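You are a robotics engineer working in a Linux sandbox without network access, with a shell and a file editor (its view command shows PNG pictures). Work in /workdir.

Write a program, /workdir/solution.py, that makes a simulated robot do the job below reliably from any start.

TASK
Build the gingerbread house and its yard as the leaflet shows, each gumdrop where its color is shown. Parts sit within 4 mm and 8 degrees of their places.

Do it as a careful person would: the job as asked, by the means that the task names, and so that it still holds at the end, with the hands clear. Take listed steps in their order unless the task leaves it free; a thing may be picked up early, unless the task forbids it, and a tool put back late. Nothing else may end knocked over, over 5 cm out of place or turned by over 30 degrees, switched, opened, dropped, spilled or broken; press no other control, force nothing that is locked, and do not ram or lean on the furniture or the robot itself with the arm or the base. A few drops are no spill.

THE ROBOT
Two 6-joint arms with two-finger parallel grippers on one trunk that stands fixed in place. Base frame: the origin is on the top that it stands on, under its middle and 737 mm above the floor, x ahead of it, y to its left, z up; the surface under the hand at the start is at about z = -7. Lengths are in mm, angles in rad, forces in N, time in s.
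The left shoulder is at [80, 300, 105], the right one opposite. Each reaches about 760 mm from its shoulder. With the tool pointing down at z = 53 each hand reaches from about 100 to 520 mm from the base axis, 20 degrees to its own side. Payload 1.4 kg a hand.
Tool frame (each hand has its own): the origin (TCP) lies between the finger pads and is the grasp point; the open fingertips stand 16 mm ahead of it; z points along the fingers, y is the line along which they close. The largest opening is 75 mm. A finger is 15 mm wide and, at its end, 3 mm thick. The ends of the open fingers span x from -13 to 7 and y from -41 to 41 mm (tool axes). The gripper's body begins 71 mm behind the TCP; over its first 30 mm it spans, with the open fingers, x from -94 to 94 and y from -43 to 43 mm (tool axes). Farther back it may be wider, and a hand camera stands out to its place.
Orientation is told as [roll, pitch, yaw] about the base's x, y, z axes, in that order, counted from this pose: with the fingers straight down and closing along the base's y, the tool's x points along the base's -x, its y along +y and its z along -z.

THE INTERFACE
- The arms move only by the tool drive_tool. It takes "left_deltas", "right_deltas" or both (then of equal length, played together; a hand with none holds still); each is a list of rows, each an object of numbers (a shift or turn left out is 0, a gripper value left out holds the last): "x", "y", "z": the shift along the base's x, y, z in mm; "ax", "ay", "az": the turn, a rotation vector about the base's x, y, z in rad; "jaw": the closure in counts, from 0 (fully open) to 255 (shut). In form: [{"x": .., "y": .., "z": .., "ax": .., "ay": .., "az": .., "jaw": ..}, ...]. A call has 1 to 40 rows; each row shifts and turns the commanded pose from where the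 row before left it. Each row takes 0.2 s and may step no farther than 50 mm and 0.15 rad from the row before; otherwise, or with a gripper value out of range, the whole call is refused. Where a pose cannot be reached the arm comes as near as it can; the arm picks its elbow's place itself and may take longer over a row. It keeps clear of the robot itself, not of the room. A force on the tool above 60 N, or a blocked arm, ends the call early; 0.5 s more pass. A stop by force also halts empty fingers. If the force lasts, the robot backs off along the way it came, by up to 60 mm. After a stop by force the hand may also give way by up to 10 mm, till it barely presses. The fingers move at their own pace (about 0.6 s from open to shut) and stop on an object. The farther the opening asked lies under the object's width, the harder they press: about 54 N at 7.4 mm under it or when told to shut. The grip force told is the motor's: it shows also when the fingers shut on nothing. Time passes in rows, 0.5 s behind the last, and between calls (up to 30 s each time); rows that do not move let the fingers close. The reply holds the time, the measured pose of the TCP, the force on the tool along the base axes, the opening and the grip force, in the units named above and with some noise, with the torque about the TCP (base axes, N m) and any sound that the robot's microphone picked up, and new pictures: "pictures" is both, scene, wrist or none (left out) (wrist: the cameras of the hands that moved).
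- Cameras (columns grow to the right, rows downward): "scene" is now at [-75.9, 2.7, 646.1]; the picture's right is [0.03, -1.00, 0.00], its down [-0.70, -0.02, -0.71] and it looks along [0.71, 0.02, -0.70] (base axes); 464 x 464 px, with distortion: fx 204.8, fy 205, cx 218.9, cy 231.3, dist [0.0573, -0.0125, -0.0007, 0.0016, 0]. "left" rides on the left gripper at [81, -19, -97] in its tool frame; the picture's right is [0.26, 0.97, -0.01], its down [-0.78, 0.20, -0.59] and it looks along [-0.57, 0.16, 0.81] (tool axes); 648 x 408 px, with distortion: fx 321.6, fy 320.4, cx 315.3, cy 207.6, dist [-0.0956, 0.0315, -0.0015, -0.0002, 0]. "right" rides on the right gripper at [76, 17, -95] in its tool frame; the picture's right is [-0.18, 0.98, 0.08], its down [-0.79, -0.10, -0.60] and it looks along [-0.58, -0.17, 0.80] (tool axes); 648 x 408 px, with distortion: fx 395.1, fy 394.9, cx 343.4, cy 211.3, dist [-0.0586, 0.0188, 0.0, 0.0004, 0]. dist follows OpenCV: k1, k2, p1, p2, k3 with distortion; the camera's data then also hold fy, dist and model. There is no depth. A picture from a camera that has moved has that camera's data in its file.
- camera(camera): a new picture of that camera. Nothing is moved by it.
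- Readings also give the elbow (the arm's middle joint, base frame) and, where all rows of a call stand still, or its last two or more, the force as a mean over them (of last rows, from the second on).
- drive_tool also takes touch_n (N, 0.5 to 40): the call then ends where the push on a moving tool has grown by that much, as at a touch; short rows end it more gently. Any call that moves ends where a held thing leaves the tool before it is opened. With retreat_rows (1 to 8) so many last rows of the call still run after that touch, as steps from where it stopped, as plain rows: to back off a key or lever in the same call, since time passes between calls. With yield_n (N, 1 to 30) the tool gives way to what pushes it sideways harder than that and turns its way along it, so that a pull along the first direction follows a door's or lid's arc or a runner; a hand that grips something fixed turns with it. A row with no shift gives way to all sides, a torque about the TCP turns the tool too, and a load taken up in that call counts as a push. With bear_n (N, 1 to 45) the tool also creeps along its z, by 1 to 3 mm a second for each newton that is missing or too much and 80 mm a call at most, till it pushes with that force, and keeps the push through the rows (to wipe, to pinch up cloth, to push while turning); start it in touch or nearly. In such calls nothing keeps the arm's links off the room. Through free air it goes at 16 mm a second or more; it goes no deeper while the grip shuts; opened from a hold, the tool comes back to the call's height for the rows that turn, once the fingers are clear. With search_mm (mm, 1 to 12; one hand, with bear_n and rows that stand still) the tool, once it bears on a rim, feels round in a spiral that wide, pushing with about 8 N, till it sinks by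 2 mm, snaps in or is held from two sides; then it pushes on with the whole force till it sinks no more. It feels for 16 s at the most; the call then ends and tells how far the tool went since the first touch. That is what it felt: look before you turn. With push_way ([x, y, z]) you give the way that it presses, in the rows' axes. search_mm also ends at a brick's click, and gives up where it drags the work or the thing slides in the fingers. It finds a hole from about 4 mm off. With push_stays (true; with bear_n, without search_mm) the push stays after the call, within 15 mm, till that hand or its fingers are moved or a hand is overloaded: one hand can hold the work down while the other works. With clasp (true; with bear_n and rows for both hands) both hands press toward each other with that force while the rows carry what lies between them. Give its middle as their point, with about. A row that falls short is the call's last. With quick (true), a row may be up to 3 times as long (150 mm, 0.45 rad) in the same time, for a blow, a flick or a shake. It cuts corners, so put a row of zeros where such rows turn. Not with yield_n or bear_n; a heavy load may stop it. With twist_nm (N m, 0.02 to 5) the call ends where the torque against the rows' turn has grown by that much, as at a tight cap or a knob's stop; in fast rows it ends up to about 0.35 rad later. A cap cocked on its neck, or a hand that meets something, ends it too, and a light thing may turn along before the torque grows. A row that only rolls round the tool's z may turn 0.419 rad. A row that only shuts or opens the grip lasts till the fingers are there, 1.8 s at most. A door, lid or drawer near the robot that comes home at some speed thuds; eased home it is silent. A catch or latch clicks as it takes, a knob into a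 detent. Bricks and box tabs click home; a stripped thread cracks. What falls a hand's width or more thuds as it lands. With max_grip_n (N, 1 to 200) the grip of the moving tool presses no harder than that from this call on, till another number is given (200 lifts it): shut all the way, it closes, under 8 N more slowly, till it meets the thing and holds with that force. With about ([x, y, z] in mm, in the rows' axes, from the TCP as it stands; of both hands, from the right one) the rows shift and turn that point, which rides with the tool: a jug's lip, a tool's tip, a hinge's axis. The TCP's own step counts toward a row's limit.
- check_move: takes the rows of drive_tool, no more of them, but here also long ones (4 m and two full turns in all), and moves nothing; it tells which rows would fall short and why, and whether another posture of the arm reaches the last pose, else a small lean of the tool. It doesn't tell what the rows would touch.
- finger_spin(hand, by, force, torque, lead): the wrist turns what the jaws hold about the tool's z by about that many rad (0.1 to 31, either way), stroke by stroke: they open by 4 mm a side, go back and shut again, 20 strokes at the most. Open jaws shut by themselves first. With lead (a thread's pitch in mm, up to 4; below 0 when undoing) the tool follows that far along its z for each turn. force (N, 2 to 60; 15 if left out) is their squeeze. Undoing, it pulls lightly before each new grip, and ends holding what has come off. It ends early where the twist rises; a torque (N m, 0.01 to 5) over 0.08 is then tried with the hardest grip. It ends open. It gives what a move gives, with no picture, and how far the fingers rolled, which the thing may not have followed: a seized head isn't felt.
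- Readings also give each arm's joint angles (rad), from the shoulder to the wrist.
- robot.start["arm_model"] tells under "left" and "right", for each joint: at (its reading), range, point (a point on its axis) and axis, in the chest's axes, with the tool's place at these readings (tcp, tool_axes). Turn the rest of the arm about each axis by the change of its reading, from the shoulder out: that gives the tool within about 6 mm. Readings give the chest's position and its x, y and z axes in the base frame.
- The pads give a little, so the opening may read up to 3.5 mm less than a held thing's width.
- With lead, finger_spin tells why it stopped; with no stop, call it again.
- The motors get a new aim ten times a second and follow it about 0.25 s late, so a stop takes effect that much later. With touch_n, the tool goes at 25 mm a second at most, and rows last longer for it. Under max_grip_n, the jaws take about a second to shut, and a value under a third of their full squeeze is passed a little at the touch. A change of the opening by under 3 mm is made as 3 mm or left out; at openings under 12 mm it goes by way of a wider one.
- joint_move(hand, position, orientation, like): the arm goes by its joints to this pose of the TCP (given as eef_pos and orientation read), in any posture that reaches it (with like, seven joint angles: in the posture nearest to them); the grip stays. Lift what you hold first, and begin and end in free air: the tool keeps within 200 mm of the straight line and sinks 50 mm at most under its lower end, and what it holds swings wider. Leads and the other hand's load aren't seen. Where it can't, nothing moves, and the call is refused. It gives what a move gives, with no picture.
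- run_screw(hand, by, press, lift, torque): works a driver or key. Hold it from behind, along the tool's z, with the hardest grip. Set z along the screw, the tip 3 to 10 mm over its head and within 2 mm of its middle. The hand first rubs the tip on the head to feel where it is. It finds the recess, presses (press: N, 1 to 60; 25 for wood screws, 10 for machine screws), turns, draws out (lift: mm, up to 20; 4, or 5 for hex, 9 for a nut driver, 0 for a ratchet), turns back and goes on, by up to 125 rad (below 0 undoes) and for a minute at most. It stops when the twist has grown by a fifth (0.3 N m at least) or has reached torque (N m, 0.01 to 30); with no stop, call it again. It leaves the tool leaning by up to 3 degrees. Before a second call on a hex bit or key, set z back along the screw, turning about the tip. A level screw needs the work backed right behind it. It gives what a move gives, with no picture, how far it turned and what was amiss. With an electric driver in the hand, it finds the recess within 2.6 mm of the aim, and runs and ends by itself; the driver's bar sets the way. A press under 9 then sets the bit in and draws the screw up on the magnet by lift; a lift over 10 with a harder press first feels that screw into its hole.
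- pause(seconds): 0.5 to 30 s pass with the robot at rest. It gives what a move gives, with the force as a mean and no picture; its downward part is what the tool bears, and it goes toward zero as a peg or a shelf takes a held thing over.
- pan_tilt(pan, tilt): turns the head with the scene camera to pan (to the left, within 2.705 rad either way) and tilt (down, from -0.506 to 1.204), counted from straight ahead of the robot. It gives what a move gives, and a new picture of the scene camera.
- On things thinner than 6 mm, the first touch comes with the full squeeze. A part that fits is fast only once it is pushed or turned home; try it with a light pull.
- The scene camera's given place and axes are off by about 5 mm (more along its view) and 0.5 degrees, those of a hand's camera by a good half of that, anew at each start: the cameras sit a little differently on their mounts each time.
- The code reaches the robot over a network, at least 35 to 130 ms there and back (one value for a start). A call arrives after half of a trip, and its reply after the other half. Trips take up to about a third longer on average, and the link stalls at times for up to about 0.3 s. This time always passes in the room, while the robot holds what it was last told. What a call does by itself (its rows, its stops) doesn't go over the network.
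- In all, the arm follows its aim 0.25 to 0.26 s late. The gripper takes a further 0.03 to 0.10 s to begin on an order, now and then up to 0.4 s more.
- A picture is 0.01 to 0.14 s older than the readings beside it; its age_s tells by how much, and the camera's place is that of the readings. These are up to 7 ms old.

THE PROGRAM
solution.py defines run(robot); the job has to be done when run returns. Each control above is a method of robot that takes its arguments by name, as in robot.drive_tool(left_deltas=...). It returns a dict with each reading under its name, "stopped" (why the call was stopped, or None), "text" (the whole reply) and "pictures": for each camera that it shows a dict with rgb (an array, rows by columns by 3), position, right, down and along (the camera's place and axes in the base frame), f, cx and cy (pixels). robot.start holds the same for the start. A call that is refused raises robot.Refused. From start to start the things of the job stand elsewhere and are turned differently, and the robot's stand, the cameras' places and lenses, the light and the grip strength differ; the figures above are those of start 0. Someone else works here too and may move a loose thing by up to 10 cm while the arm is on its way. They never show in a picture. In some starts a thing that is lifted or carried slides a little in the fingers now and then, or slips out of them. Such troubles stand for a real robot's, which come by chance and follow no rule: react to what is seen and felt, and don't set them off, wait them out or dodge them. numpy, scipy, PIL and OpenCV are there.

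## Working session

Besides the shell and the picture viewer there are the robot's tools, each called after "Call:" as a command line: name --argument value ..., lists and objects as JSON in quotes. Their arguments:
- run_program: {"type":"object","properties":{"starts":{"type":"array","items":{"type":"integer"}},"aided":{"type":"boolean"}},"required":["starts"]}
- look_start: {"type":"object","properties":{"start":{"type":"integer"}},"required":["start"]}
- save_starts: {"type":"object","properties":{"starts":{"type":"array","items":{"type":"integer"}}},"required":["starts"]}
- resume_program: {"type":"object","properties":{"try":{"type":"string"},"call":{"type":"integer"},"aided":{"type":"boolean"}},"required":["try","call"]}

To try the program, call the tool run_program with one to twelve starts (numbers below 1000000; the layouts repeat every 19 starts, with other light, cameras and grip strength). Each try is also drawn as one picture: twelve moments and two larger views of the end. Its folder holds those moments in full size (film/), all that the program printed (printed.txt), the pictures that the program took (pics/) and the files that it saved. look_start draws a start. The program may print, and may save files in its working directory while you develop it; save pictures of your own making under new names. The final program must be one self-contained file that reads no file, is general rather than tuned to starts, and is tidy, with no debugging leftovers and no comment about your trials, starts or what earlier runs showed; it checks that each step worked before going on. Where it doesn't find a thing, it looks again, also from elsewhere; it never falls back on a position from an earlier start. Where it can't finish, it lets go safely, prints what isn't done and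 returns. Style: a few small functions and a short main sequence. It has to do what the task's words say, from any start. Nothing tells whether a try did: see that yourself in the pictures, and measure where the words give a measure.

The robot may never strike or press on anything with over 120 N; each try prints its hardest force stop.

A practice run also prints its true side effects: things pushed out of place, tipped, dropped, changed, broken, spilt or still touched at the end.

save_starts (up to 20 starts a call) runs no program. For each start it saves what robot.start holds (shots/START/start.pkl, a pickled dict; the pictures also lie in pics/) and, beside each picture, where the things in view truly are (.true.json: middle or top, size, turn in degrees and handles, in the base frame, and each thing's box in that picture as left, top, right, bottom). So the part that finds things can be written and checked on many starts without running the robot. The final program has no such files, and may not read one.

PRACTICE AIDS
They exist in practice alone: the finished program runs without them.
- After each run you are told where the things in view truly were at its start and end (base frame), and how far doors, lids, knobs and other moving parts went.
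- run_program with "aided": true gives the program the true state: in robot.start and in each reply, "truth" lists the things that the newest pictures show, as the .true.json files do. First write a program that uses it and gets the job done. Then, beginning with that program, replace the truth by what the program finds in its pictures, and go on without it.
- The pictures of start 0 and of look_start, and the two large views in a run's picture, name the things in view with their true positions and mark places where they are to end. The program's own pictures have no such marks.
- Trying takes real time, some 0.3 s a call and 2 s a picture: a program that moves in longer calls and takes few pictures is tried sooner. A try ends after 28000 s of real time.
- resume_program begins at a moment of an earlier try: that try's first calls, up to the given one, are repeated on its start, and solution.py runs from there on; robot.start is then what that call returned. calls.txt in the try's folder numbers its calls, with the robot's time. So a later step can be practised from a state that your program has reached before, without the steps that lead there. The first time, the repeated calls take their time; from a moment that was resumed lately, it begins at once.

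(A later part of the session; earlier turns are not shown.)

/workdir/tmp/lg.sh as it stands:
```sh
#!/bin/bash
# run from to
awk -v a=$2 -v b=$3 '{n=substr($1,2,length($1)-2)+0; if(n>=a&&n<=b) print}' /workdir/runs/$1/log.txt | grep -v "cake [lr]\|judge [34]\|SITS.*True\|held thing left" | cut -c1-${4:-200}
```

```bash
cd /workdir && tmp/lg.sh 050_start113 950 2000 170 | tail -90; cat runs/050_start113/printed.txt | tail
```

```text
[974] FOUND 16 pictures 313 yellow gumdrop [-102.9 -335.5    2.6]
[1023] FOUND 16 pictures 332 yellow gumdrop [-102.9 -335.5    2.6]
[1070] FOUND 16 pictures 351 yellow gumdrop [-102.9 -335.5    2.6]
[1117] FOUND 17 pictures 370 chimney [ 158.9 -397.8   10.9]
[1123] INSPECT chimney [ 154.2 -395.1   13.8] moved 6.1 tilt 0 q0.39 m0.09
[1126] INSPECT chimney [ 154.4 -394.8   13.4] moved 0.5 tilt 0 q0.39 m-0.02
[1128] INSPECT chimney [ 154.4 -395.2   13.3] moved 0.5 tilt 0 q0.40 m0.06
[1128]   PLAN right cost 0.3 to [28.8  0.  93.6] hold [-2.3 -3.9 33.7] tilts 20 20
[1137]    judge 1 (1.0 0.6 0.0 | -0.0 -0.0 -0.0) q0.42 m-0.06
[1147]    grip True w18.6 18.2/3.3
[1154]    held 2 (-0.4 0.4 -0.0 | -0.3 0.8 0.0) q0.49 m0.00
[1157]    held 2 (-0.1 -0.5 0.1 | -0.3 0.3 -0.0) q0.48 m0.00
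[1163]    lower 0.1,-0.2,12.1/1 0.5,0.0,8.1/0 0.0,-0.7,3.2/0 0.4,-0.4,-0.2/0
[1167]    judge 2 (0.9 0.4 -0.9 | 0.1 -0.5 0.1) q0.47 m-0.02
[1174] INSPECT fence [ 54.5 374.6   7.1] moved 1.0 tilt 0 q0.50 m0.52
[1174]   PLAN left cost 0.7 to [-88.7  79.    0. ] hold [-0.  -1.5 32. ] tilts 0 0
[1182]    judge 1 (-0.4 -0.3 0.0 | 0.0 -0.0 0.1) q0.35 m0.33
[1189]    grip True w6.0 5.3/13.3
[1196]    held 2 (-0.2 -1.2 1.4 | -0.2 -0.0 -0.0) q0.59 m0.74
[1199]    held 2 (-0.2 -0.1 -0.6 | -0.1 -0.0 -0.0) q0.57 m0.73
[1204]    lower 0.9,-0.3,8.9/0 0.4,0.1,5.6/-1 0.3,-0.8,1.9/1 0.3,0.1,0.4/0
[1208]    judge 2 (0.4 -0.3 -0.7 | -0.3 -1.1 -0.3) q0.54 m0.66
[1215] INSPECT fence [161.7 361.4   7.3] moved 0.7 tilt 0 q0.51 m0.40
[1215]   PLAN left cost 0.9 to [-88.7 -79.    0. ] hold [-0.   3.6 31.6] tilts 10 10
[1222]    judge 1 (-0.2 0.4 0.0 | -0.0 0.0 0.1) q0.50 m0.60
[1230]    grip True w6.0 5.3/13.9
[1238]    held 2 (0.1 -0.5 1.7 | -0.4 -0.0 0.0) q0.60 m0.73
[1245]    held 2 (-0.3 -0.2 -0.4 | -0.1 -0.0 0.0) q0.61 m0.72
[1252]    lower -0.4,0.5,3.7/-0 -0.1,0.5,0.2/1
[1256]    judge 2 (0.1 -0.3 -0.1 | -1.1 -1.3 0.0) q0.57 m0.61
[1263] INSPECT tree [  3.5 366.8  27.4] moved 1.3 tilt 0 q0.40 m0.52
[1263]   PLAN left cost 0.3 to [ 28.8 100.2   0. ] hold [ 0.   4.5 45.7] tilts 20 20
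[1271]    judge 1 (1.6 -0.0 -0.0 | 0.0 0.0 0.3) q0.39 m0.51
[1280]    grip True w6.0 5.3/9.2
[1288]    held 2 (0.2 -0.5 0.7 | 0.1 -0.0 -0.0) q0.52 m0.63
[1295]    held 2 (0.1 -0.2 -0.5 | -0.2 -0.0 0.0) q0.54 m0.62
[1303]    lower -0.4,0.6,6.5/-1 -0.4,0.2,3.4/-0 -0.5,0.3,0.3/1
[1307]    judge 2 (0.5 -0.1 -0.3 | 0.3 -0.7 -0.8) q0.46 m0.54
[1314] INSPECT tree [-41.7 369.   26.6] moved 0.4 tilt 0 q0.44 m0.61
[1314]   PLAN right cost 1.6 to [  28.8 -100.2    0. ] hold [ -0.  -10.2  48.6] tilts 50 50
[1322]    judge 1 (-1.0 0.2 -0.0 | 0.0 -0.0 -0.8) q0.35 m0.40
[1331]    grip True w6.0 5.3/9.0
[1339]    held 2 (0.0 -3.2 2.9 | -0.7 -0.0 0.0) q0.50 m0.55
[1345]    held 2 (-0.0 0.1 -0.0 | -0.0 -0.0 0.0) q0.50 m0.55
[1351]    lower 0.6,0.3,7.0/-0 0.2,0.2,2.9/-0 0.4,0.2,0.6/1
[1355]    judge 2 (1.1 1.0 -1.5 | -0.3 -0.4 -3.1) q0.49 m0.53
[1362] INSPECT pumpkin [-104.9 -411.7    7.9] moved 0.7 tilt 0 q0.43 m0.41
[1362]   PLAN right cost 1.1 to [-43.5 -78.9   0. ] hold [ 0.2 -0.9 24.5] tilts 10 10
[1369]    judge 1 (0.9 -0.1 -0.0 | -0.0 0.0 0.0) q0.41 m0.33
[1383]    grip True w27.8 30.2/0.1 29.4/0.1 28.3/0.1 27.4/0.1 26.9/2.7
[1390]    held 2 (0.2 0.0 -0.3 | -0.3 -0.1 0.0) q0.36 m-0.32
[1393]    held 2 (-0.0 -0.3 -0.1 | -0.3 -0.1 -0.0) q0.35 m-0.33
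[1396]    lower 0.5,0.1,2.8/0 0.2,-0.2,-0.2/1
[1400]    judge 2 (0.4 0.3 -0.3 | 0.8 -0.1 0.0) q0.36 m0.30
[1417]    grip False w27.8 29.7/0.0 28.6/0.1 27.7/0.0 26.6/0.1 25.8/0.1 24.6/0.0 23.8/0.0 22.7/0.0
[1424] INSPECT red gumdrop [ 151.  -297.9    3.6] moved 0.8 tilt 0 q0.51 m0.73
[1424]   PLAN right cost 2.6 to [-48.2  19.2   0. ] hold [ 0.8 -0.5 24. ] tilts 10 10
[1432]    judge 1 (0.3 0.8 -0.0 | -0.0 0.0 0.0) q0.39 m0.42
[1450]    grip True w15.4 17.6/0.0 16.8/0.1 15.7/0.0 15.1/2.0
[1459]    held 2 (0.4 -0.2 -0.7 | -0.0 -0.0 -0.0) q0.28 m0.30
[1464]    held 2 (-0.5 0.4 -1.1 | -0.0 -0.1 -0.0) q0.31 m0.13
[1472]    lower 0.3,-0.3,4.6/-0 -1.4,0.5,0.7/0 -0.1,0.2,0.4/-1
[1476]    judge 2 (0.5 -0.8 -0.3 | 0.2 -0.1 -0.0) q0.42 m0.38
[1483] INSPECT green gumdrop [ 142.9 -221.6    1.1] moved 2.0 tilt 0 q0.52 m0.62
[1483]   PLAN right cost 1.9 to [-48.2 -19.2   0. ] hold [ 0.3 -1.1 24.9] tilts 30 30
[1491]    judge 1 (0.3 0.7 -0.0 | 0.0 -0.0 0.0) q0.60 m0.63
[1505]    grip True w15.4 17.1/0.1 16.0/0.0 15.1/1.1 14.8/2.8
[1514]    held 2 (-0.9 0.2 1.2 | 2.4 4.1 0.0) q0.44 m0.17
[1519]    held 2 (0.0 -0.3 0.1 | -0.0 0.0 0.0) q0.37 m0.19
[1522]    lower 0.7,0.5,1.1/1 -0.0,0.3,-0.4/1
[1526]    judge 2 (-0.4 0.0 -0.2 | -0.0 -0.3 -0.0) q0.43 m0.47
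[1534] INSPECT yellow gumdrop [-102.6 -334.8    2.4] moved 0.8 tilt 0 q0.48 m0.71
[1534]   PLAN right cost 1.2 to [-84.8  19.2   0. ] hold [ 0.8  1.3 24. ] tilts 0 0
[1542]    judge 1 (-0.1 -0.2 -0.0 | -0.0 -0.0 0.0) q0.30 m0.49
[1555]    grip True w15.4 17.9/0.0 16.8/0.0 15.7/0.1 15.1/1.5
[1564]    held 2 (0.3 0.5 -0.6 | 0.0 -0.1 -0.0) q0.32 m0.05
[1569]    held 2 (-0.2 -1.0 0.6 | -0.1 0.0 0.0) q0.47 m0.11
[1572]    lower -0.4,-0.8,2.9/-1 0.1,-0.4,-0.4/-0
[1576]    judge 2 (0.1 -0.4 0.5 | 0.2 -0.1 -0.0) q0.48 m0.39
[1583] INSPECT purple gumdrop [-117.  -235.1    1.3] moved 1.4 tilt 0 q0.60 m0.81
[1583]   PLAN right cost 1.2 to [-84.8 -19.2   0. ] hold [ 0.4 -1.4 24. ] tilts 0 0
[1590]    judge 1 (0.8 0.8 0.0 | 0.0 -0.0 -0.0) q0.56 m0.73
[1604]    grip True w15.4 17.1/0.1 16.2/0.1 15.1/0.4 14.8/3.2
[1611]    held 2 (1.5 -2.6 -0.1 | -0.0 0.1 0.0) q0.64 m0.76
[1614]    held 2 (0.0 -0.2 -0.4 | -0.2 -0.1 -0.0) q0.61 m0.76
[1618]    lower -0.2,-0.3,2.7/1 -0.1,-0.3,-0.3/2
[1622]    judge 2 (-0.3 1.0 -0.5 | -0.2 -0.1 0.0) q0.54 m0.68
[1635] The house and its yard are built.
[1635] END pictures 477 cpu 339 time 3589.1
[1635] The house and its yard are built.
```

View /workdir/runs/050_start113/film.png

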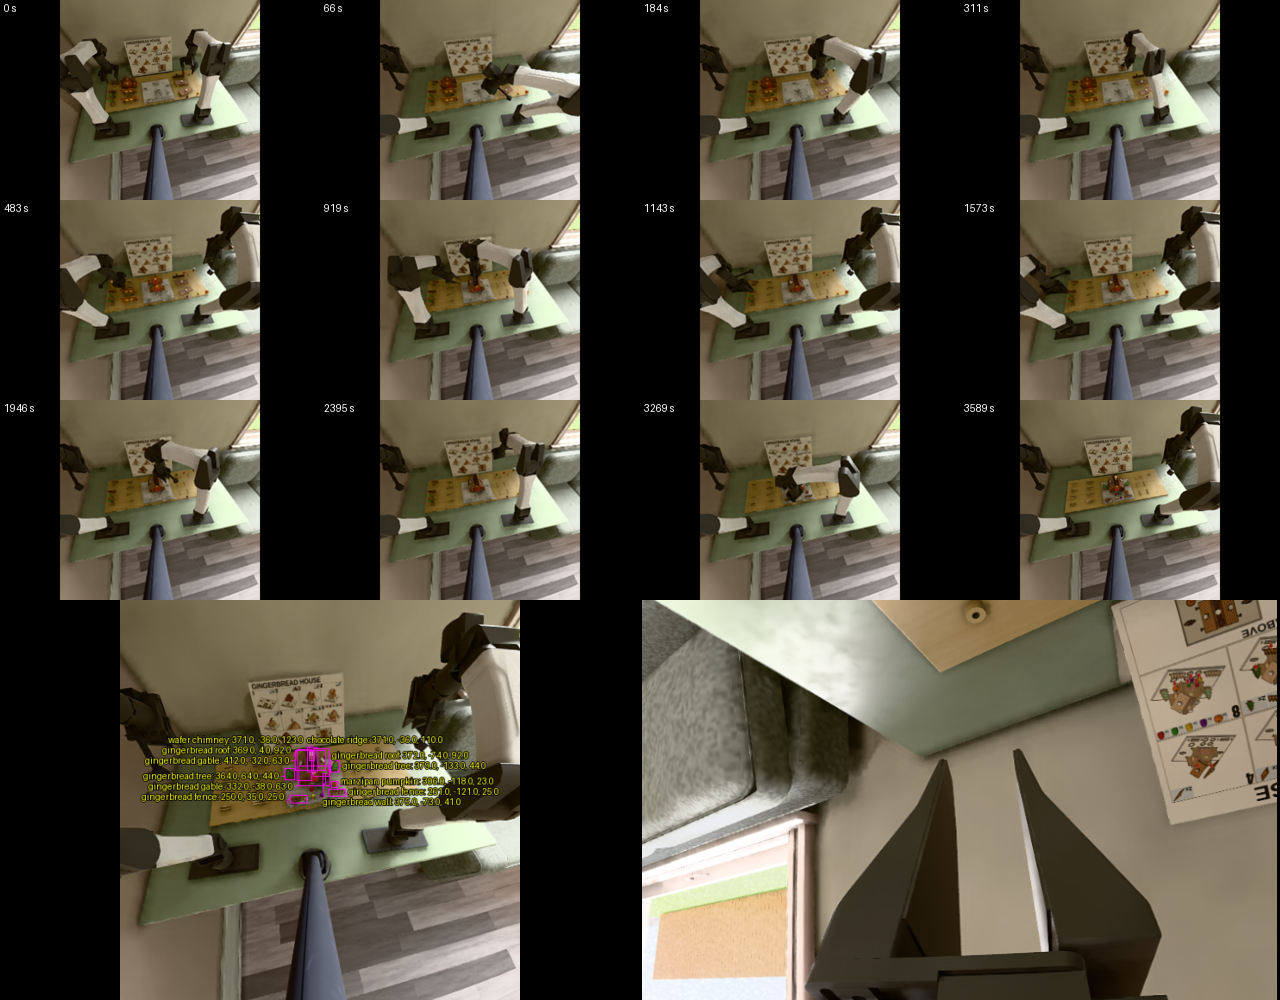

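```bash
cd /workdir && tmp/lg.sh 050_start113 0 980 170 | grep -v "held\|lower\|grip\|judge\|PLAN" | head -70; cat src/65_survey.py
```

```text
[101] FOUND 17 pictures 41 chimney [ 153.8 -394.1   14.2]
[103] leaflet (3, 5, 4, 6)
[110] INSPECT gable [ 73.5 231.8  44.3] moved 2.3 tilt 0 q0.48 m0.51
[154] INSPECT gable [121.2 231.2  44.9] moved 2.9 tilt 0 q0.46 m0.50
[202] INSPECT wall [ 20.2 235.1  22.4] moved 1.7 tilt 0 q0.43 m0.66
[270] INSPECT wall [-61.9 231.4  21.9] moved 1.3 tilt 0 q0.42 m0.66
[364] INSPECT roof [  39.6 -234.3   10.9] moved 0.8 tilt 0 q0.63 m0.71
[408] INSPECT roof [ -61.1 -239.1    9.4] moved 2.0 tilt 0 q0.66 m0.76
[470] INSPECT ridge [ 111.2 -227.1    5.7] moved 0.9 tilt 0 q0.64 m0.63
[516] INSPECT chimney [ 154.3 -394.9   14.3] moved 1.0 tilt 0 q0.40 m-0.06
[518] INSPECT chimney [ 154.  -395.2   14.1] moved 1.1 tilt 0 q0.37 m-0.07
[520] INSPECT chimney [ 154.1 -395.1   14. ] moved 1.1 tilt 0 q0.40 m-0.05
[554] FOUND 16 pictures 142 yellow gumdrop [-102.9 -335.5    2.6]
[601] FOUND 16 pictures 161 yellow gumdrop [-102.9 -335.5    2.6]
[649] FOUND 16 pictures 180 yellow gumdrop [-102.9 -335.5    2.6]
[695] FOUND 16 pictures 199 yellow gumdrop [-102.9 -335.5    2.6]
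[742] FOUND 16 pictures 218 yellow gumdrop [-102.9 -335.5    2.6]
[787] FOUND 16 pictures 237 yellow gumdrop [-102.9 -335.5    2.6]
[833] FOUND 16 pictures 256 yellow gumdrop [-102.9 -335.5    2.6]
[879] FOUND 16 pictures 275 yellow gumdrop [-102.9 -335.5    2.6]
[927] FOUND 16 pictures 294 yellow gumdrop [-102.9 -335.5    2.6]
[974] FOUND 16 pictures 313 yellow gumdrop [-102.9 -335.5    2.6]
# ---------------------------------------------------------------- getting to know the bench

# The hand's pitch, lean and roll, and the camera's least distance from the cake board.
CALIBRATION_POSES = ((-0.2, 0, 0, 310), (-0.5, 0, 0.3, 290), (-0.45, -0.45, 1.4, 270), (-0.5, 0.45, -1.4, 270),
                     (-0.3, 0.3, -0.7, 190), (-0.1, 0, 0, 190), (-0.4, -0.2, 0.9, 190), (-0.5, -0.1, -1.7, 190),
                     (-0.5, 0.1, 1.7, 190))
AREA = np.array([(-290, -600, TABLE_Z), (300, 530, 125)])
FLOOR = grid(np.arange(-240, 271, 25), np.arange(-575, 501, 25), [5])
FLOOR = FLOOR[(FLOOR[:, 0] < 220) | (abs(FLOOR[:, 1]) > 240)]
NEAR_BOARD = np.where((abs(FLOOR - (10, -25, 0)) <= (200, 475, 5)).all(1), 1, 0.1)


def learn_colours(arm, views):
    """Take the camera's colour cast from the icing, and then the tones of the wood and of the table."""
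    def seen(height):
        points = grid(np.arange(-170, 171, 7), np.arange(-480, 481, 7), [height])
        points = points[ground(points) == height]
        return np.vstack([sample(view.log, view.pixels(points[view.shows(points)])) for view in views])

    icing = seen(0)
    arm.cast = np.median(icing - icing.mean(1, keepdims=True), 0)
    arm.backdrop = [np.median(tones_of(seen(height) - arm.cast), 0) for height in (WOOD_Z, TABLE_Z)]


def calibrate_arm(bench, arm):
    """Look at the cake board's beads in many postures, and fit the arm's errors to what is seen."""
    ahead, views = unit(-arm.base[:3, 3] * (X + Y)), []
    for index, (pitch, lean, roll, nearest) in enumerate(CALIBRATION_POSES):
        turn = turned(Z, np.arctan2(ahead[1], ahead[0])) @ turned(Y, pitch) @ turned(X, lean) @ turned(Z, roll) @ FINGERS_DOWN
        point = -10 * X if nearest > 200 else -45 * X + 40 * np.cross(Z, ahead) * (-1) ** index
        reaches = np.outer(np.arange(nearest, 500, 10), unit(Z - 0.2 * Y))
        joints, margin = arm.reach(pose(point - carry(turn @ arm.mount, reaches)) @ turn)
        usable = (margin > 0.03) & (bench.gaps(arm, joints) > 24)
        if usable.any():
            bench.travel(arm, joints[usable.argmax()])
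            views.append(bench.picture(arm))
            fit = locate_camera(views[-1], [], BEAD_SEARCHES[len(arm.sightings) > 3:], [6] * 3 + [0.06] * 3, views[-1].pose)
            if fit.quality > 0.4:
                arm.add_sighting(views[-1], fit.information)
                calibrate(bench.arms)
    bench.park(arm)
    if len(arm.sightings) < 4:
        raise Trouble(f"the {arm.side} camera can't make out the cake board")
    learn_colours(arm, views)


def fresh_slant(point, views):
    """A cost for each way of looking at a point, low for slanting ways from which it hasn't been seen."""
    earlier = [unit(point - view.eye) for view in views if view.shows(point[None])[0]]
    return 2 * abs(WAYS[:, 2] + 0.8) + sum(np.exp(5 * (WAYS @ way - 1)) for way in earlier)


def hiddenness(thing, others):
    """A cost for each way of looking at a thing, low where much of it shows."""
    skin = thing.shape.skin[:40]
    points = np.tile(carry(thing.pose, skin[:, :3]), (len(WAYS), 1))
    shown = ((-WAYS @ thing.pose[:3, :3] @ skin[:, 3:6].T).clip(0) * skin[:, 6]).ravel()
    for other in others:
        rows = np.flatnonzero(shown)
        shown[rows] *= ~other.hides(points[rows], points[rows] - 200 * WAYS[rows // len(skin)])
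    areas = shown.reshape(len(WAYS), -1).sum(1)
    return -np.log(areas / (areas.max() + 1e-6) + 0.05)


def located(bench, view):
    """The view, with its pose corrected by as much of the cake board as it shows."""
    if locate_camera(view, bench.parts, BEAD_SEARCHES[2:], [1] * 3 + [0.003] * 3, view.pose).quality > 0.4:
        view.slack = 0.5
    return view


def overview(bench, point, views):
    """A picture of the cake board round a point on it, from outside."""
    return bench.look(bench.nearest_arm(point), point, 250, fresh_slant(point, views) + WAYS @ point / 100)


def follow_cake(bench, side):
    """Look from one side whether the cake board has slid, and go by its new place if the other side shows that too."""
    starts, shifts = pose(*np.hsplit(grid(*[np.arange(-24, 25, 8)] * 2, [0], [0], [0], (-0.07, 0, 0.07)), 2)), []
    for point in grid([-60], (70 * side, -70 * side), [20]):
        quality, shift = cake_shift(overview(bench, point, []), bench.parts, starts)
        if quality < 0.4 or norm(shift * np.repeat((1, 100), 3)) < 2:
            return
        shifts.append(shift)
    bench.rebase(pose(*np.split(np.mean(shifts, 0), 2)))


def look_at(bench, thing, others, views, arm=None):
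    """One more picture of a thing, from a side that the views haven't shown."""
    distance = 150 + 1.3 * norm(thing.shape.high - thing.shape.middle)
    dislike = fresh_slant(thing.middle, views) + hiddenness(thing, others + bench.fixtures[1:3])
    return bench.look(arm or bench.nearest_arm(thing.middle), thing.middle, distance, dislike)


def explore(bench, views, interest):
    """One more picture of that part of the floor which is of interest and has been seen least."""
    seen = sum(view.shows(FLOOR, bench.parts) * ramp(norm(FLOOR - view.eye, axis=1), 520, 380) for view in views)
    point = FLOOR[(np.exp(-(cdist(FLOOR, FLOOR) / 110) ** 2) @ (interest * 0.3 ** seen)).argmax()]
    return bench.look(bench.nearest_arm(point), point, 300, fresh_slant(point, views) - 0.4 * abs(WAYS[:, 0]))


def best_find(search, loose):
    """The best of up to three searches over the whole area; the last one may take any pose."""
    finds = []
    while len(finds) < 3 and not any(thing.sure for thing in finds):
        finds.append(search.within(*AREA, loose and len(finds) == 2))
    return max(finds, key=lambda thing: (thing.sure, thing.merit))


def find_parts(bench, interest, looks):
    """Look round for the parts of the kit that aren't known; weak finds are made anew as more views come in."""
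    known, views, doubtful = list(bench.parts), [], []
    for attempt in range(5):
        for thing in doubtful[:3]:
            with suppress(Trouble):
                views.append(look_at(bench, thing, bench.others(thing), views))
        for _ in range(looks if attempt == 0 else 2):
            with suppress(Trouble):
                views.append(explore(bench, views, interest))
        bench.parts, doubtful = [part for part in bench.parts if part in known or part.sure and part.fit.quality > 0.5], []
        for index, kind in enumerate(KIT):
            if sum(part.shape is kind for part in bench.parts) == KIT[:index].count(kind):
                thing = best_find(Search(kind, views, bench.parts), attempt > 0)
                if thing.recognised:
                    bench.parts.append(thing)
                if not thing.sure or thing.fit.quality < 0.44 - 0.04 * attempt:
                    doubtful.append(thing)
        if not doubtful:
            break


def refind(part, views, others, reach):
    """The best fit for a part in new views, within a reach of where it was."""
    search = Search(part.shape, views, others)
    corners = carry(part.pose, part.shape.skin[:200, :3])
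    box = corners.min(0) - reach, corners.max(0) + reach
    best = max(search.judge(part.pose, RESTING), search.within(*box), key=lambda thing: thing.merit)
    best = search.polish(best)
    loose = search.judge(best.pose, LOOSE) if best.sure else search.within(*box, loose=True)
    tilted = loose.pose[2, :3] @ best.pose[2, :3] < np.cos(0.06)
    return loose if tilted and loose.merit > best.merit + 0.03 else best


def fallen(bench, part):
    """Where a part that was lost in the air has likely come down."""
    frames = pose(np.outer(np.arange(0, 600, 4), -Z)) @ part.pose
    index = (clearance(bench.scenery(part), carry(frames, part.shape.skin[:400, :3]), 0) < 6).argmax()
    return frames[index]


def inspect(bench, part):
    """Measure a part from close by; False if it isn't there."""
    others, views, part.pose = bench.others(part), [], fallen(bench, part)
    for count in (2, 1, 1):
        for _ in range(count):
            views.append(located(bench, look_at(bench, part, others, views)))
        found = refind(part, views, others, 30)
        stayed = norm(found.middle - part.middle) < 15
        if found.recognised:
            part.pose = found.pose
        if found.sure and stayed or not found.likely and count == 1:
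            break
    return part.pose is found.pose


def look_again(bench, part):
    """Search for a part that has gone from its place, near by at first."""
    bench.parts.remove(part)
    with bench.avoiding([Thing(Block(AREA[0], (*AREA[1, :2], part.shape.high[2] + WOOD_Z)))]):
        find_parts(bench, 0.01 + np.exp(-(norm((FLOOR - part.middle)[:, :2], axis=1) / 110) ** 2), 3)


def read_leaflet(bench):
    """The colours of the gumdrops' places, as the leaflet's view from above shows them."""
    hues = {RED: 0.35, YELLOW: 1.35, GREEN: 2.2, PURPLE: -0.6}
    spots = carry(LEAFLET, grid([0], np.arange(-190, 0, 0.5), np.arange(10, 70, 0.5)))
    middle, views = spots.mean(0), []
    for _ in range(5):
        views.append(bench.look(bench.nearest_arm(middle), middle, 230, fresh_slant(middle, views) - 2 * WAYS @ LEAFLET[:3, 0]))
        view = views[-1]
        red, green, blue = np.exp(sample(view.log, view.pixels(spots)) - view.cast).T * view.shows(spots)
        chroma = cv2.blur(np.c_[red - green, green - blue].reshape(380, 120, 2), (5, 5)) @ (1, 1j)
        dots = {colour: np.float32(abs(chroma) * ramp(abs(np.angle(chroma * np.exp(-1j * hue))), 0.75, 0.25))
                for colour, hue in hues.items()}
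        places = np.int32((0.59 * (GUMDROPS_AT - GUMDROPS_AT.mean(0))).round())
        scores = {order: np.min([np.roll(cv2.dilate(dots[colour], np.ones((5, 5))), -place, (1, 0))
                                 for colour, place in zip(order, places)], 0).max() for order in itertools.permutations(hues)}
        second, best = sorted(scores, key=scores.get)[-2:]
        if scores[best] > 1.4 * scores[second] + 4:
            return best
    raise Trouble("can't read the gumdrops' colours in the leaflet")


def survey(bench):
    """Calibrate the arms and find the parts."""
    for arm in bench.arms:
        arm.swing_through([arm.joints + (0, -0.35, 0.1, -0.15, 0, 0), arm.parked])
        arm.set_jaws(4)
    with bench.avoiding([Thing(Block(low, high)) for low, high in STOCK]):
        for arm in bench.arms:
            calibrate_arm(bench, arm)
            bench.fixtures += arm.stand()
        find_parts(bench, NEAR_BOARD, 12)
```

```bash
cd /workdir && cat src/00_head.py src/45_find.py src/40_fit.py
```

```text
"""Build the gingerbread house and its yard with two arms and their hand cameras.

Everything is reckoned in the cake board's frame (mm): the origin is the middle of the icing,
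x points away from the robot, y to the left and z up. The icing beads serve as the target on
which the arms are calibrated. Parts are found and measured by fitting their shapes to pictures.
"""
import itertools
from contextlib import contextmanager, suppress
from functools import cached_property
from types import SimpleNamespace

import cv2
import numpy as np
from numpy.linalg import inv, norm
from scipy.linalg import block_diag
from scipy.spatial import KDTree
from scipy.spatial.distance import cdist
from scipy.spatial.transform import Rotation

X, Y, Z = np.eye(3)
RANDOM = np.random.default_rng(0)


class Trouble(Exception):
    """A step did not work; the message tells why."""


# ---------------------------------------------------------------- finding parts

# How far a fit may shift and turn a part that rests on a top, lies anyhow, or has just been let go.
RESTING, LOOSE, SETTLED = (5, 5, 2, 0.006, 0.006, 0.15), (5, 5, 5, 0.15, 0.15, 0.15), (2, 2, 2, 0.05, 0.05, 0.05)
SPREADS = ((5, 3, 2), (2, 1.4), (1, 0.8))


def ground(points):
    """The height of the top that lies under each point."""
    heights = np.full(points.shape[:-1], TABLE_Z)
    for low, high in FIXTURES[1:3]:
        heights[((points > low) & (points < high))[..., :2].all(-1)] = high[2]
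    return heights


def outline(view, thing, others):
    """Points, tangents, outward vectors and colours of those edges of a thing that show in a view."""
    points, tangents, outward, colours = thing.shape.contour(carry(inv(thing.pose), view.eye)[0])
    points, turn = carry(thing.pose, points), thing.pose[:3, :3].T
    shown = view.shows(points, [thing, *others])
    return points[shown], tangents[shown] @ turn, outward[shown] @ turn, colours[shown]


def cake_shift(view, things, starts):
    """How the cake board and what stands on it have slid: the best of the fits that begin at these shifts."""
    def slid(shift):
        for spreads in SPREADS:
            edges = edge_evidence(view, carry(shift, points), tangents @ shift[:3, :3].T)
            fit = align([edges], np.eye(4), (8, 8, 0.5, 0.002, 0.002, 0.06), spreads)
            shift = fit.motion @ shift
        return fit.quality, twist(shift) * (1, 1, 0, 0, 0, 1)

    lines = np.hstack(cake_contour(view.eye))
    lines = [lines[view.shows(lines[:, :3], things)]]
    lines += [np.hstack(outline(view, thing, things)[:2])[::3] for thing in things if ground(thing.middle) == 0]
    points, tangents = np.hsplit(np.vstack(lines), 2)
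    return max(map(slid, starts), key=lambda found: found[0])


def fit_edges(shape, frame, views, others, sigma, pivot):
    """The thing of this shape, near this pose, whose edges lie best on the pictures."""
    thing = Thing(shape, frame)
    for spreads in SPREADS:
        edges = [edge_evidence(view, *outline(view, thing, others)) for view in views]
        thing.fit = align(edges, pivot, sigma, spreads, [view.slack for view in views], thing.fit)
        thing.pose = thing.fit.motion @ thing.pose
    return thing


class Search:
    """A search for one shape by its colours, in those parts of the views that other things don't explain."""

    def __init__(self, shape, views, others):
        self.shape, self.views, self.others = shape, views, others
        colours, self.layers = np.unique(shape.skin[:, 7], return_inverse=True)
        masks = [view.unexplained(others) for view in views]
        self.clues = [np.vstack([(view.colours[colour] - 0.501) * mask for colour in colours]) for view, mask in zip(views, masks)]

    def clues_at(self, index, pixels, layers):
        height = len(self.views[index].free)
        return sample(self.clues[index], np.stack([pixels[..., 0], pixels[..., 1].clip(0, height - 1) + height * layers], -1))

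    def rate(self, frames, count):
        """For each pose: the area that speaks for it less the area against it, and the area that is seen."""
        skin, areas = np.float32(self.shape.skin[:count]), np.zeros((2, len(frames)))
        middles = carry(frames, self.shape.middle)[:, 0]
        for index, view in enumerate(self.views):
            ways = unit(view.eye - middles)
            near = (ways @ view.pose[:3, 2] < -0.55) & (norm(view.eye - middles, axis=1) < 520)
            weights = (np.einsum("ni,nij->nj", ways[near], frames[near, :3, :3]) @ skin[:, 3:6].T).clip(0) * skin[:, 6]
            clues = self.clues_at(index, view.pixels(skin[:, :3], frames[near]), self.layers[:count])
            areas[:, near] += (weights * clues).sum(1), (weights * (clues != 0)).sum(1)
        return areas * len(self.shape.skin) / len(skin)

    def guesses(self, low, high, loose, count=5000):
        """Poses that put the shape where its colours show within or under a box."""
        low = np.append(low[:2], TABLE_Z)
        spots = RANDOM.uniform(low, high, (int(np.prod(np.subtract(high, low)) / 250) + 2000, 3)).astype(np.float32)
        heights = spots[:, 2] - ground(spots)
        borne = heights < self.shape.high[2] + 10
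        if loose:
            borne |= np.minimum(heights, clearance(self.others, spots[:, None], 0, 60)) < min(max(self.shape.high - self.shape.low), 50)
        spots = spots[borne & (heights > 0)]
        anchors = RANDOM.choice(len(self.layers), len(spots), p=self.shape.skin[:, 6] / self.shape.skin[:, 6].sum())
        votes = sum(self.clues_at(i, view.pixels(spots), self.layers[anchors]) for i, view in enumerate(self.views))
        votes = np.float64(votes).clip(1e-4, 2) ** 2
        chosen = RANDOM.choice(len(spots), count, p=votes / votes.sum())
        frames = turned(Z, RANDOM.uniform(0, 2 * np.pi, count)) @ RANDOM.choice(self.shape.stances, count)
        frames = pose(turn=RANDOM.normal(0, 1, (count, 3)) * RANDOM.choice((0.2, 1.5), (count, 1)) * loose) @ frames
        shifts = spots[chosen] - carry(frames, self.shape.skin[anchors[chosen], None, :3])[:, 0]
        if not loose:
            shifts[:, 2] = ground(shifts) + RANDOM.choice((0, 8.5), count)
        return pose(shifts) @ frames

    def climb(self, frames, loose, sizes, points):
        """The poses, bettered by ever smaller random steps about the shape's middle."""
        centre, rows = pose(self.shape.middle), np.arange(len(frames))
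        for size in np.geomspace(*sizes):
            steps = RANDOM.normal(0, size, (len(frames), 16, 6)) * (RANDOM.random((len(frames), 16, 6)) < 0.6) * (1, 1, 0.4, loose, loose, 1)
            steps[..., 3:] /= norm(self.shape.high - self.shape.middle)
            steps[:, 0] = 0
            tried = stepped(frames[:, None] @ centre, steps) @ inv(centre)
            frames = tried[rows, self.rate(tried.reshape(-1, 4, 4), points)[0].reshape(len(rows), -1).argmax(1)]
        return frames

    def best(self, frames, count, points):
        """So many of the best poses that differ clearly from each other."""
        balance, seen = self.rate(frames, points)
        frames, chosen = frames[np.argsort(-balance / np.sqrt(seen + 1))], []
        marks = np.c_[carry(frames, self.shape.middle)[:, 0] / norm(self.shape.high - self.shape.middle), frames[:, :3, 2]]
        while len(frames) and len(chosen) < count:
            chosen.append(frames[0])
            apart = norm(marks - marks[0], axis=1) > 0.3
            frames, marks = frames[apart], marks[apart]
        return np.array(chosen)

    def rests(self, frame):
        """Whether the shape, at this pose, neither floats nor is sunk in the ground."""
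        skin = carry(frame, self.shape.skin[:400, :3])
        return -6 < min((skin[:, 2] - ground(skin)).min(), clearance(self.others, skin, 0) + 8) < 13

    def judge(self, frame, sigma, pads=None):
        """The thing that is fitted from this pose on, with measures of how well it fits; it may hang between pads."""
        middle = carry(frame, self.shape.middle)
        views = sorted(self.views, key=lambda view: norm(view.eye - middle)
                       / (0.1 + view.shows(carry(frame, self.shape.skin[:40, :3]), self.others).mean()))
        thing = fit_edges(self.shape, frame, views[:4], self.others, sigma, pose(middle[0]) if pads is None else pads)
        (balance,), (seen,) = self.rate(thing.pose[None], 600)
        quality = thing.fit.quality - (pads is None and not self.rests(thing.pose))
        thing.match = balance / (0.5 * seen + 0.03 * self.shape.skin[:, 6].sum())
        thing.merit = quality + 0.4 * thing.match
        thing.sure = quality + 0.2 * thing.match > 0.42 and thing.match > 0.05
        thing.likely = quality + 0.25 * thing.match > 0.33
        thing.recognised = thing.likely and (thing.match > 0.05 or quality > 0.45)
        return thing

    def polish(self, thing):
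        """The best among a fit and those that begin farther along the thing's length."""
        along = np.eye(3)[(self.shape.high - self.shape.low).argmax()]
        fits = [self.judge(thing.pose @ pose(shift * along), RESTING) for shift in (-13, -6, 6, 13)]
        best = max(fits, key=lambda each: each.merit)
        return best if best.merit > thing.merit + 0.01 and norm(best.middle - thing.middle) > 2 else thing

    def within(self, low, high, loose=False):
        """The thing that fits best within a box: in one of its stances or, if loose, in any pose."""
        points = int(1.5 * len(self.shape.skin) ** 0.5)
        frames = self.climb(self.best(self.guesses(low, high, loose), 30, points // 2), loose, (9, 3, 7), points)
        frames = self.climb(self.best(frames, 6, 4 * points), loose, (5, 0.7, 12), 4 * points)
        return max((self.judge(frame, LOOSE if loose else RESTING) for frame in self.best(frames, 4, 400)), key=lambda thing: thing.merit)


# ---------------------------------------------------------------- fitting shapes to pictures

ACROSS = np.arange(-10, 10.1, 0.5)
# Ever finer searches for the beads: reach and stride in pixels.
BEAD_SEARCHES = ((60, 3), (16, 2), (5, 1))


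def edge_evidence(view, points, tangents, outward=None, colours=None):
    """How much of an edge the picture has at each step along a contour's normals.

    Where the outward direction is known, an edge counts more if it has the right colour inside."""
    pixels = view.pixels(points)
    along = unit(view.pixels(points + 0.1 * tangents) - pixels)
    normals = along[:, ::-1] * (1, -1)
    if outward is not None:
        normals[((view.pixels(points + 0.1 * outward) - pixels) * normals).sum(1) < 0] *= -1
    lines = pixels[:, None] + ACROSS[:, None] * normals[:, None]
    change = np.gradient(sum(sample(view.log, lines + k * along[:, None]) for k in (-1, 0, 1)) / 3, 0.5, axis=1)
    rise = np.sqrt((change ** 2).mean(2))
    peak = (rise >= np.roll(rise, 1, 1)) & (rise >= np.roll(rise, -1, 1)) & (abs(ACROSS) < ACROSS[-1])
    evidence = peak * (rise / (rise + 0.03)) ** 2
    for colour in set(colours[outward.any(1)]) if outward is not None else ():
        rows = outward.any(1) & (colours == colour)
        inside = sample(view.colours[colour], lines[rows] - 2 * normals[rows, None])
        evidence[rows] *= change[rows].sum(2) < 0 if colour in (PIPING, WHITE) else 0.4 + 0.6 * inside
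    return view, points, normals, (2 * evidence + np.roll(evidence, 1, 1) + np.roll(evidence, -1, 1)) / 4


def align(edges, pivot, sigma, spreads, slacks=(1e-3,), before=None):
    """The small motion that lays contours on the pictures' edges; with an earlier one, it is about +- sigma.

    Besides, each picture may lie off by about so many pixels of slack."""
    slopes = np.vstack([np.einsum("nai,na->ni", view.slopes(points, pivot), normals) for view, points, normals, _ in edges])
    slopes, sigma = np.c_[slopes, block_diag(*[edge[2] for edge in edges])], np.r_[sigma, np.repeat(slacks, 2)]
    evidence, moved = np.vstack([edge[3] for edge in edges]), before.moved if before else 0 * sigma
    done = moved * (np.arange(len(sigma)) < 6)
    for spread in np.repeat(spreads, 4):
        pull = evidence * np.exp(-0.5 * ((ACROSS - (slopes @ (moved - done))[:, None]) / spread) ** 2) / spread + 1e-12
        moved, information = solve(slopes, pull @ ACROSS / pull.sum(1) + slopes @ done, pull.sum(1) / 15, sigma)
    return SimpleNamespace(motion=pivot @ pose(*np.split(moved[:6] - done[:6], 2)) @ inv(pivot), moved=moved,
                           information=information[:6, :6], quality=pull.sum() / (len(pull) + 10))


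def match_beads(view, things, reach, stride):
    """For each group of beads in sight: its middle, its weight and its agreement at shifts in the picture."""
    grey = cv2.GaussianBlur(view.log.mean(2), (0, 0), 0.7 * stride)
    shifts = grid(*[np.arange(-reach, reach + 1, stride)] * 2)
    found = []
    for points, brightness in bead_patches(view.eye):
        shown = view.shows(points, things)
        if shown.sum() >= 120:
            seen = sample(grey, view.pixels(points[shown])[:, None] + shifts)
            seen -= seen.mean(0)
            agreement = unit(brightness[shown] - brightness[shown].mean()) @ seen
            agreement /= np.sqrt((seen ** 2).sum(0) + len(seen) * 0.03 ** 2)
            found.append((points[shown].mean(0), min(1, shown.sum() / 400), agreement))
    return (shifts, *map(np.array, zip(*found))) if found else None


def shift_camera(view, middles, shifts, weights, sigma, pivot):
    """Move the view's camera so that most of the middles show shifted as told."""
    slopes, trust = view.slopes(middles, pivot), weights
    for _ in range(6):
        step = solve(slopes.reshape(-1, 6), shifts.ravel(), 2 * trust.repeat(2), sigma)[0]
        trust = weights / (1 + ((slopes @ step - shifts) ** 2).sum(1) / 4)
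    view.pose = pivot @ inv(pivot @ pose(step[:3], step[3:])) @ view.pose


def locate_camera(view, things, searches, sigma, pivot):
    """Correct the view's pose by the beads that it shows, by about +- sigma in the pivot's frame."""
    for reach, stride in searches:
        matches = match_beads(view, things, reach, stride)
        if matches:
            shifts, middles, weights, agreement = matches
            if reach > 30:
                side = 2 * reach // stride + 1
                near = [cv2.dilate(row.reshape(side, side), np.ones((3, 3))).ravel() for row in agreement]
                agreement[:] = weights @ (near + 0.3 * agreement) / weights.sum()
            shift_camera(view, middles, shifts[agreement.argmax(1)], weights * agreement.max(1).clip(0) ** 2, sigma, pivot)
    for spreads in ((2, 1.4, 1), (1, 0.8)):
        points, tangents = cake_contour(view.eye)
        shown = view.shows(points, things)
        fit = align([edge_evidence(view, points[shown], tangents[shown])], pivot, sigma, spreads)
        view.pose = inv(fit.motion) @ view.pose
    return fit
```

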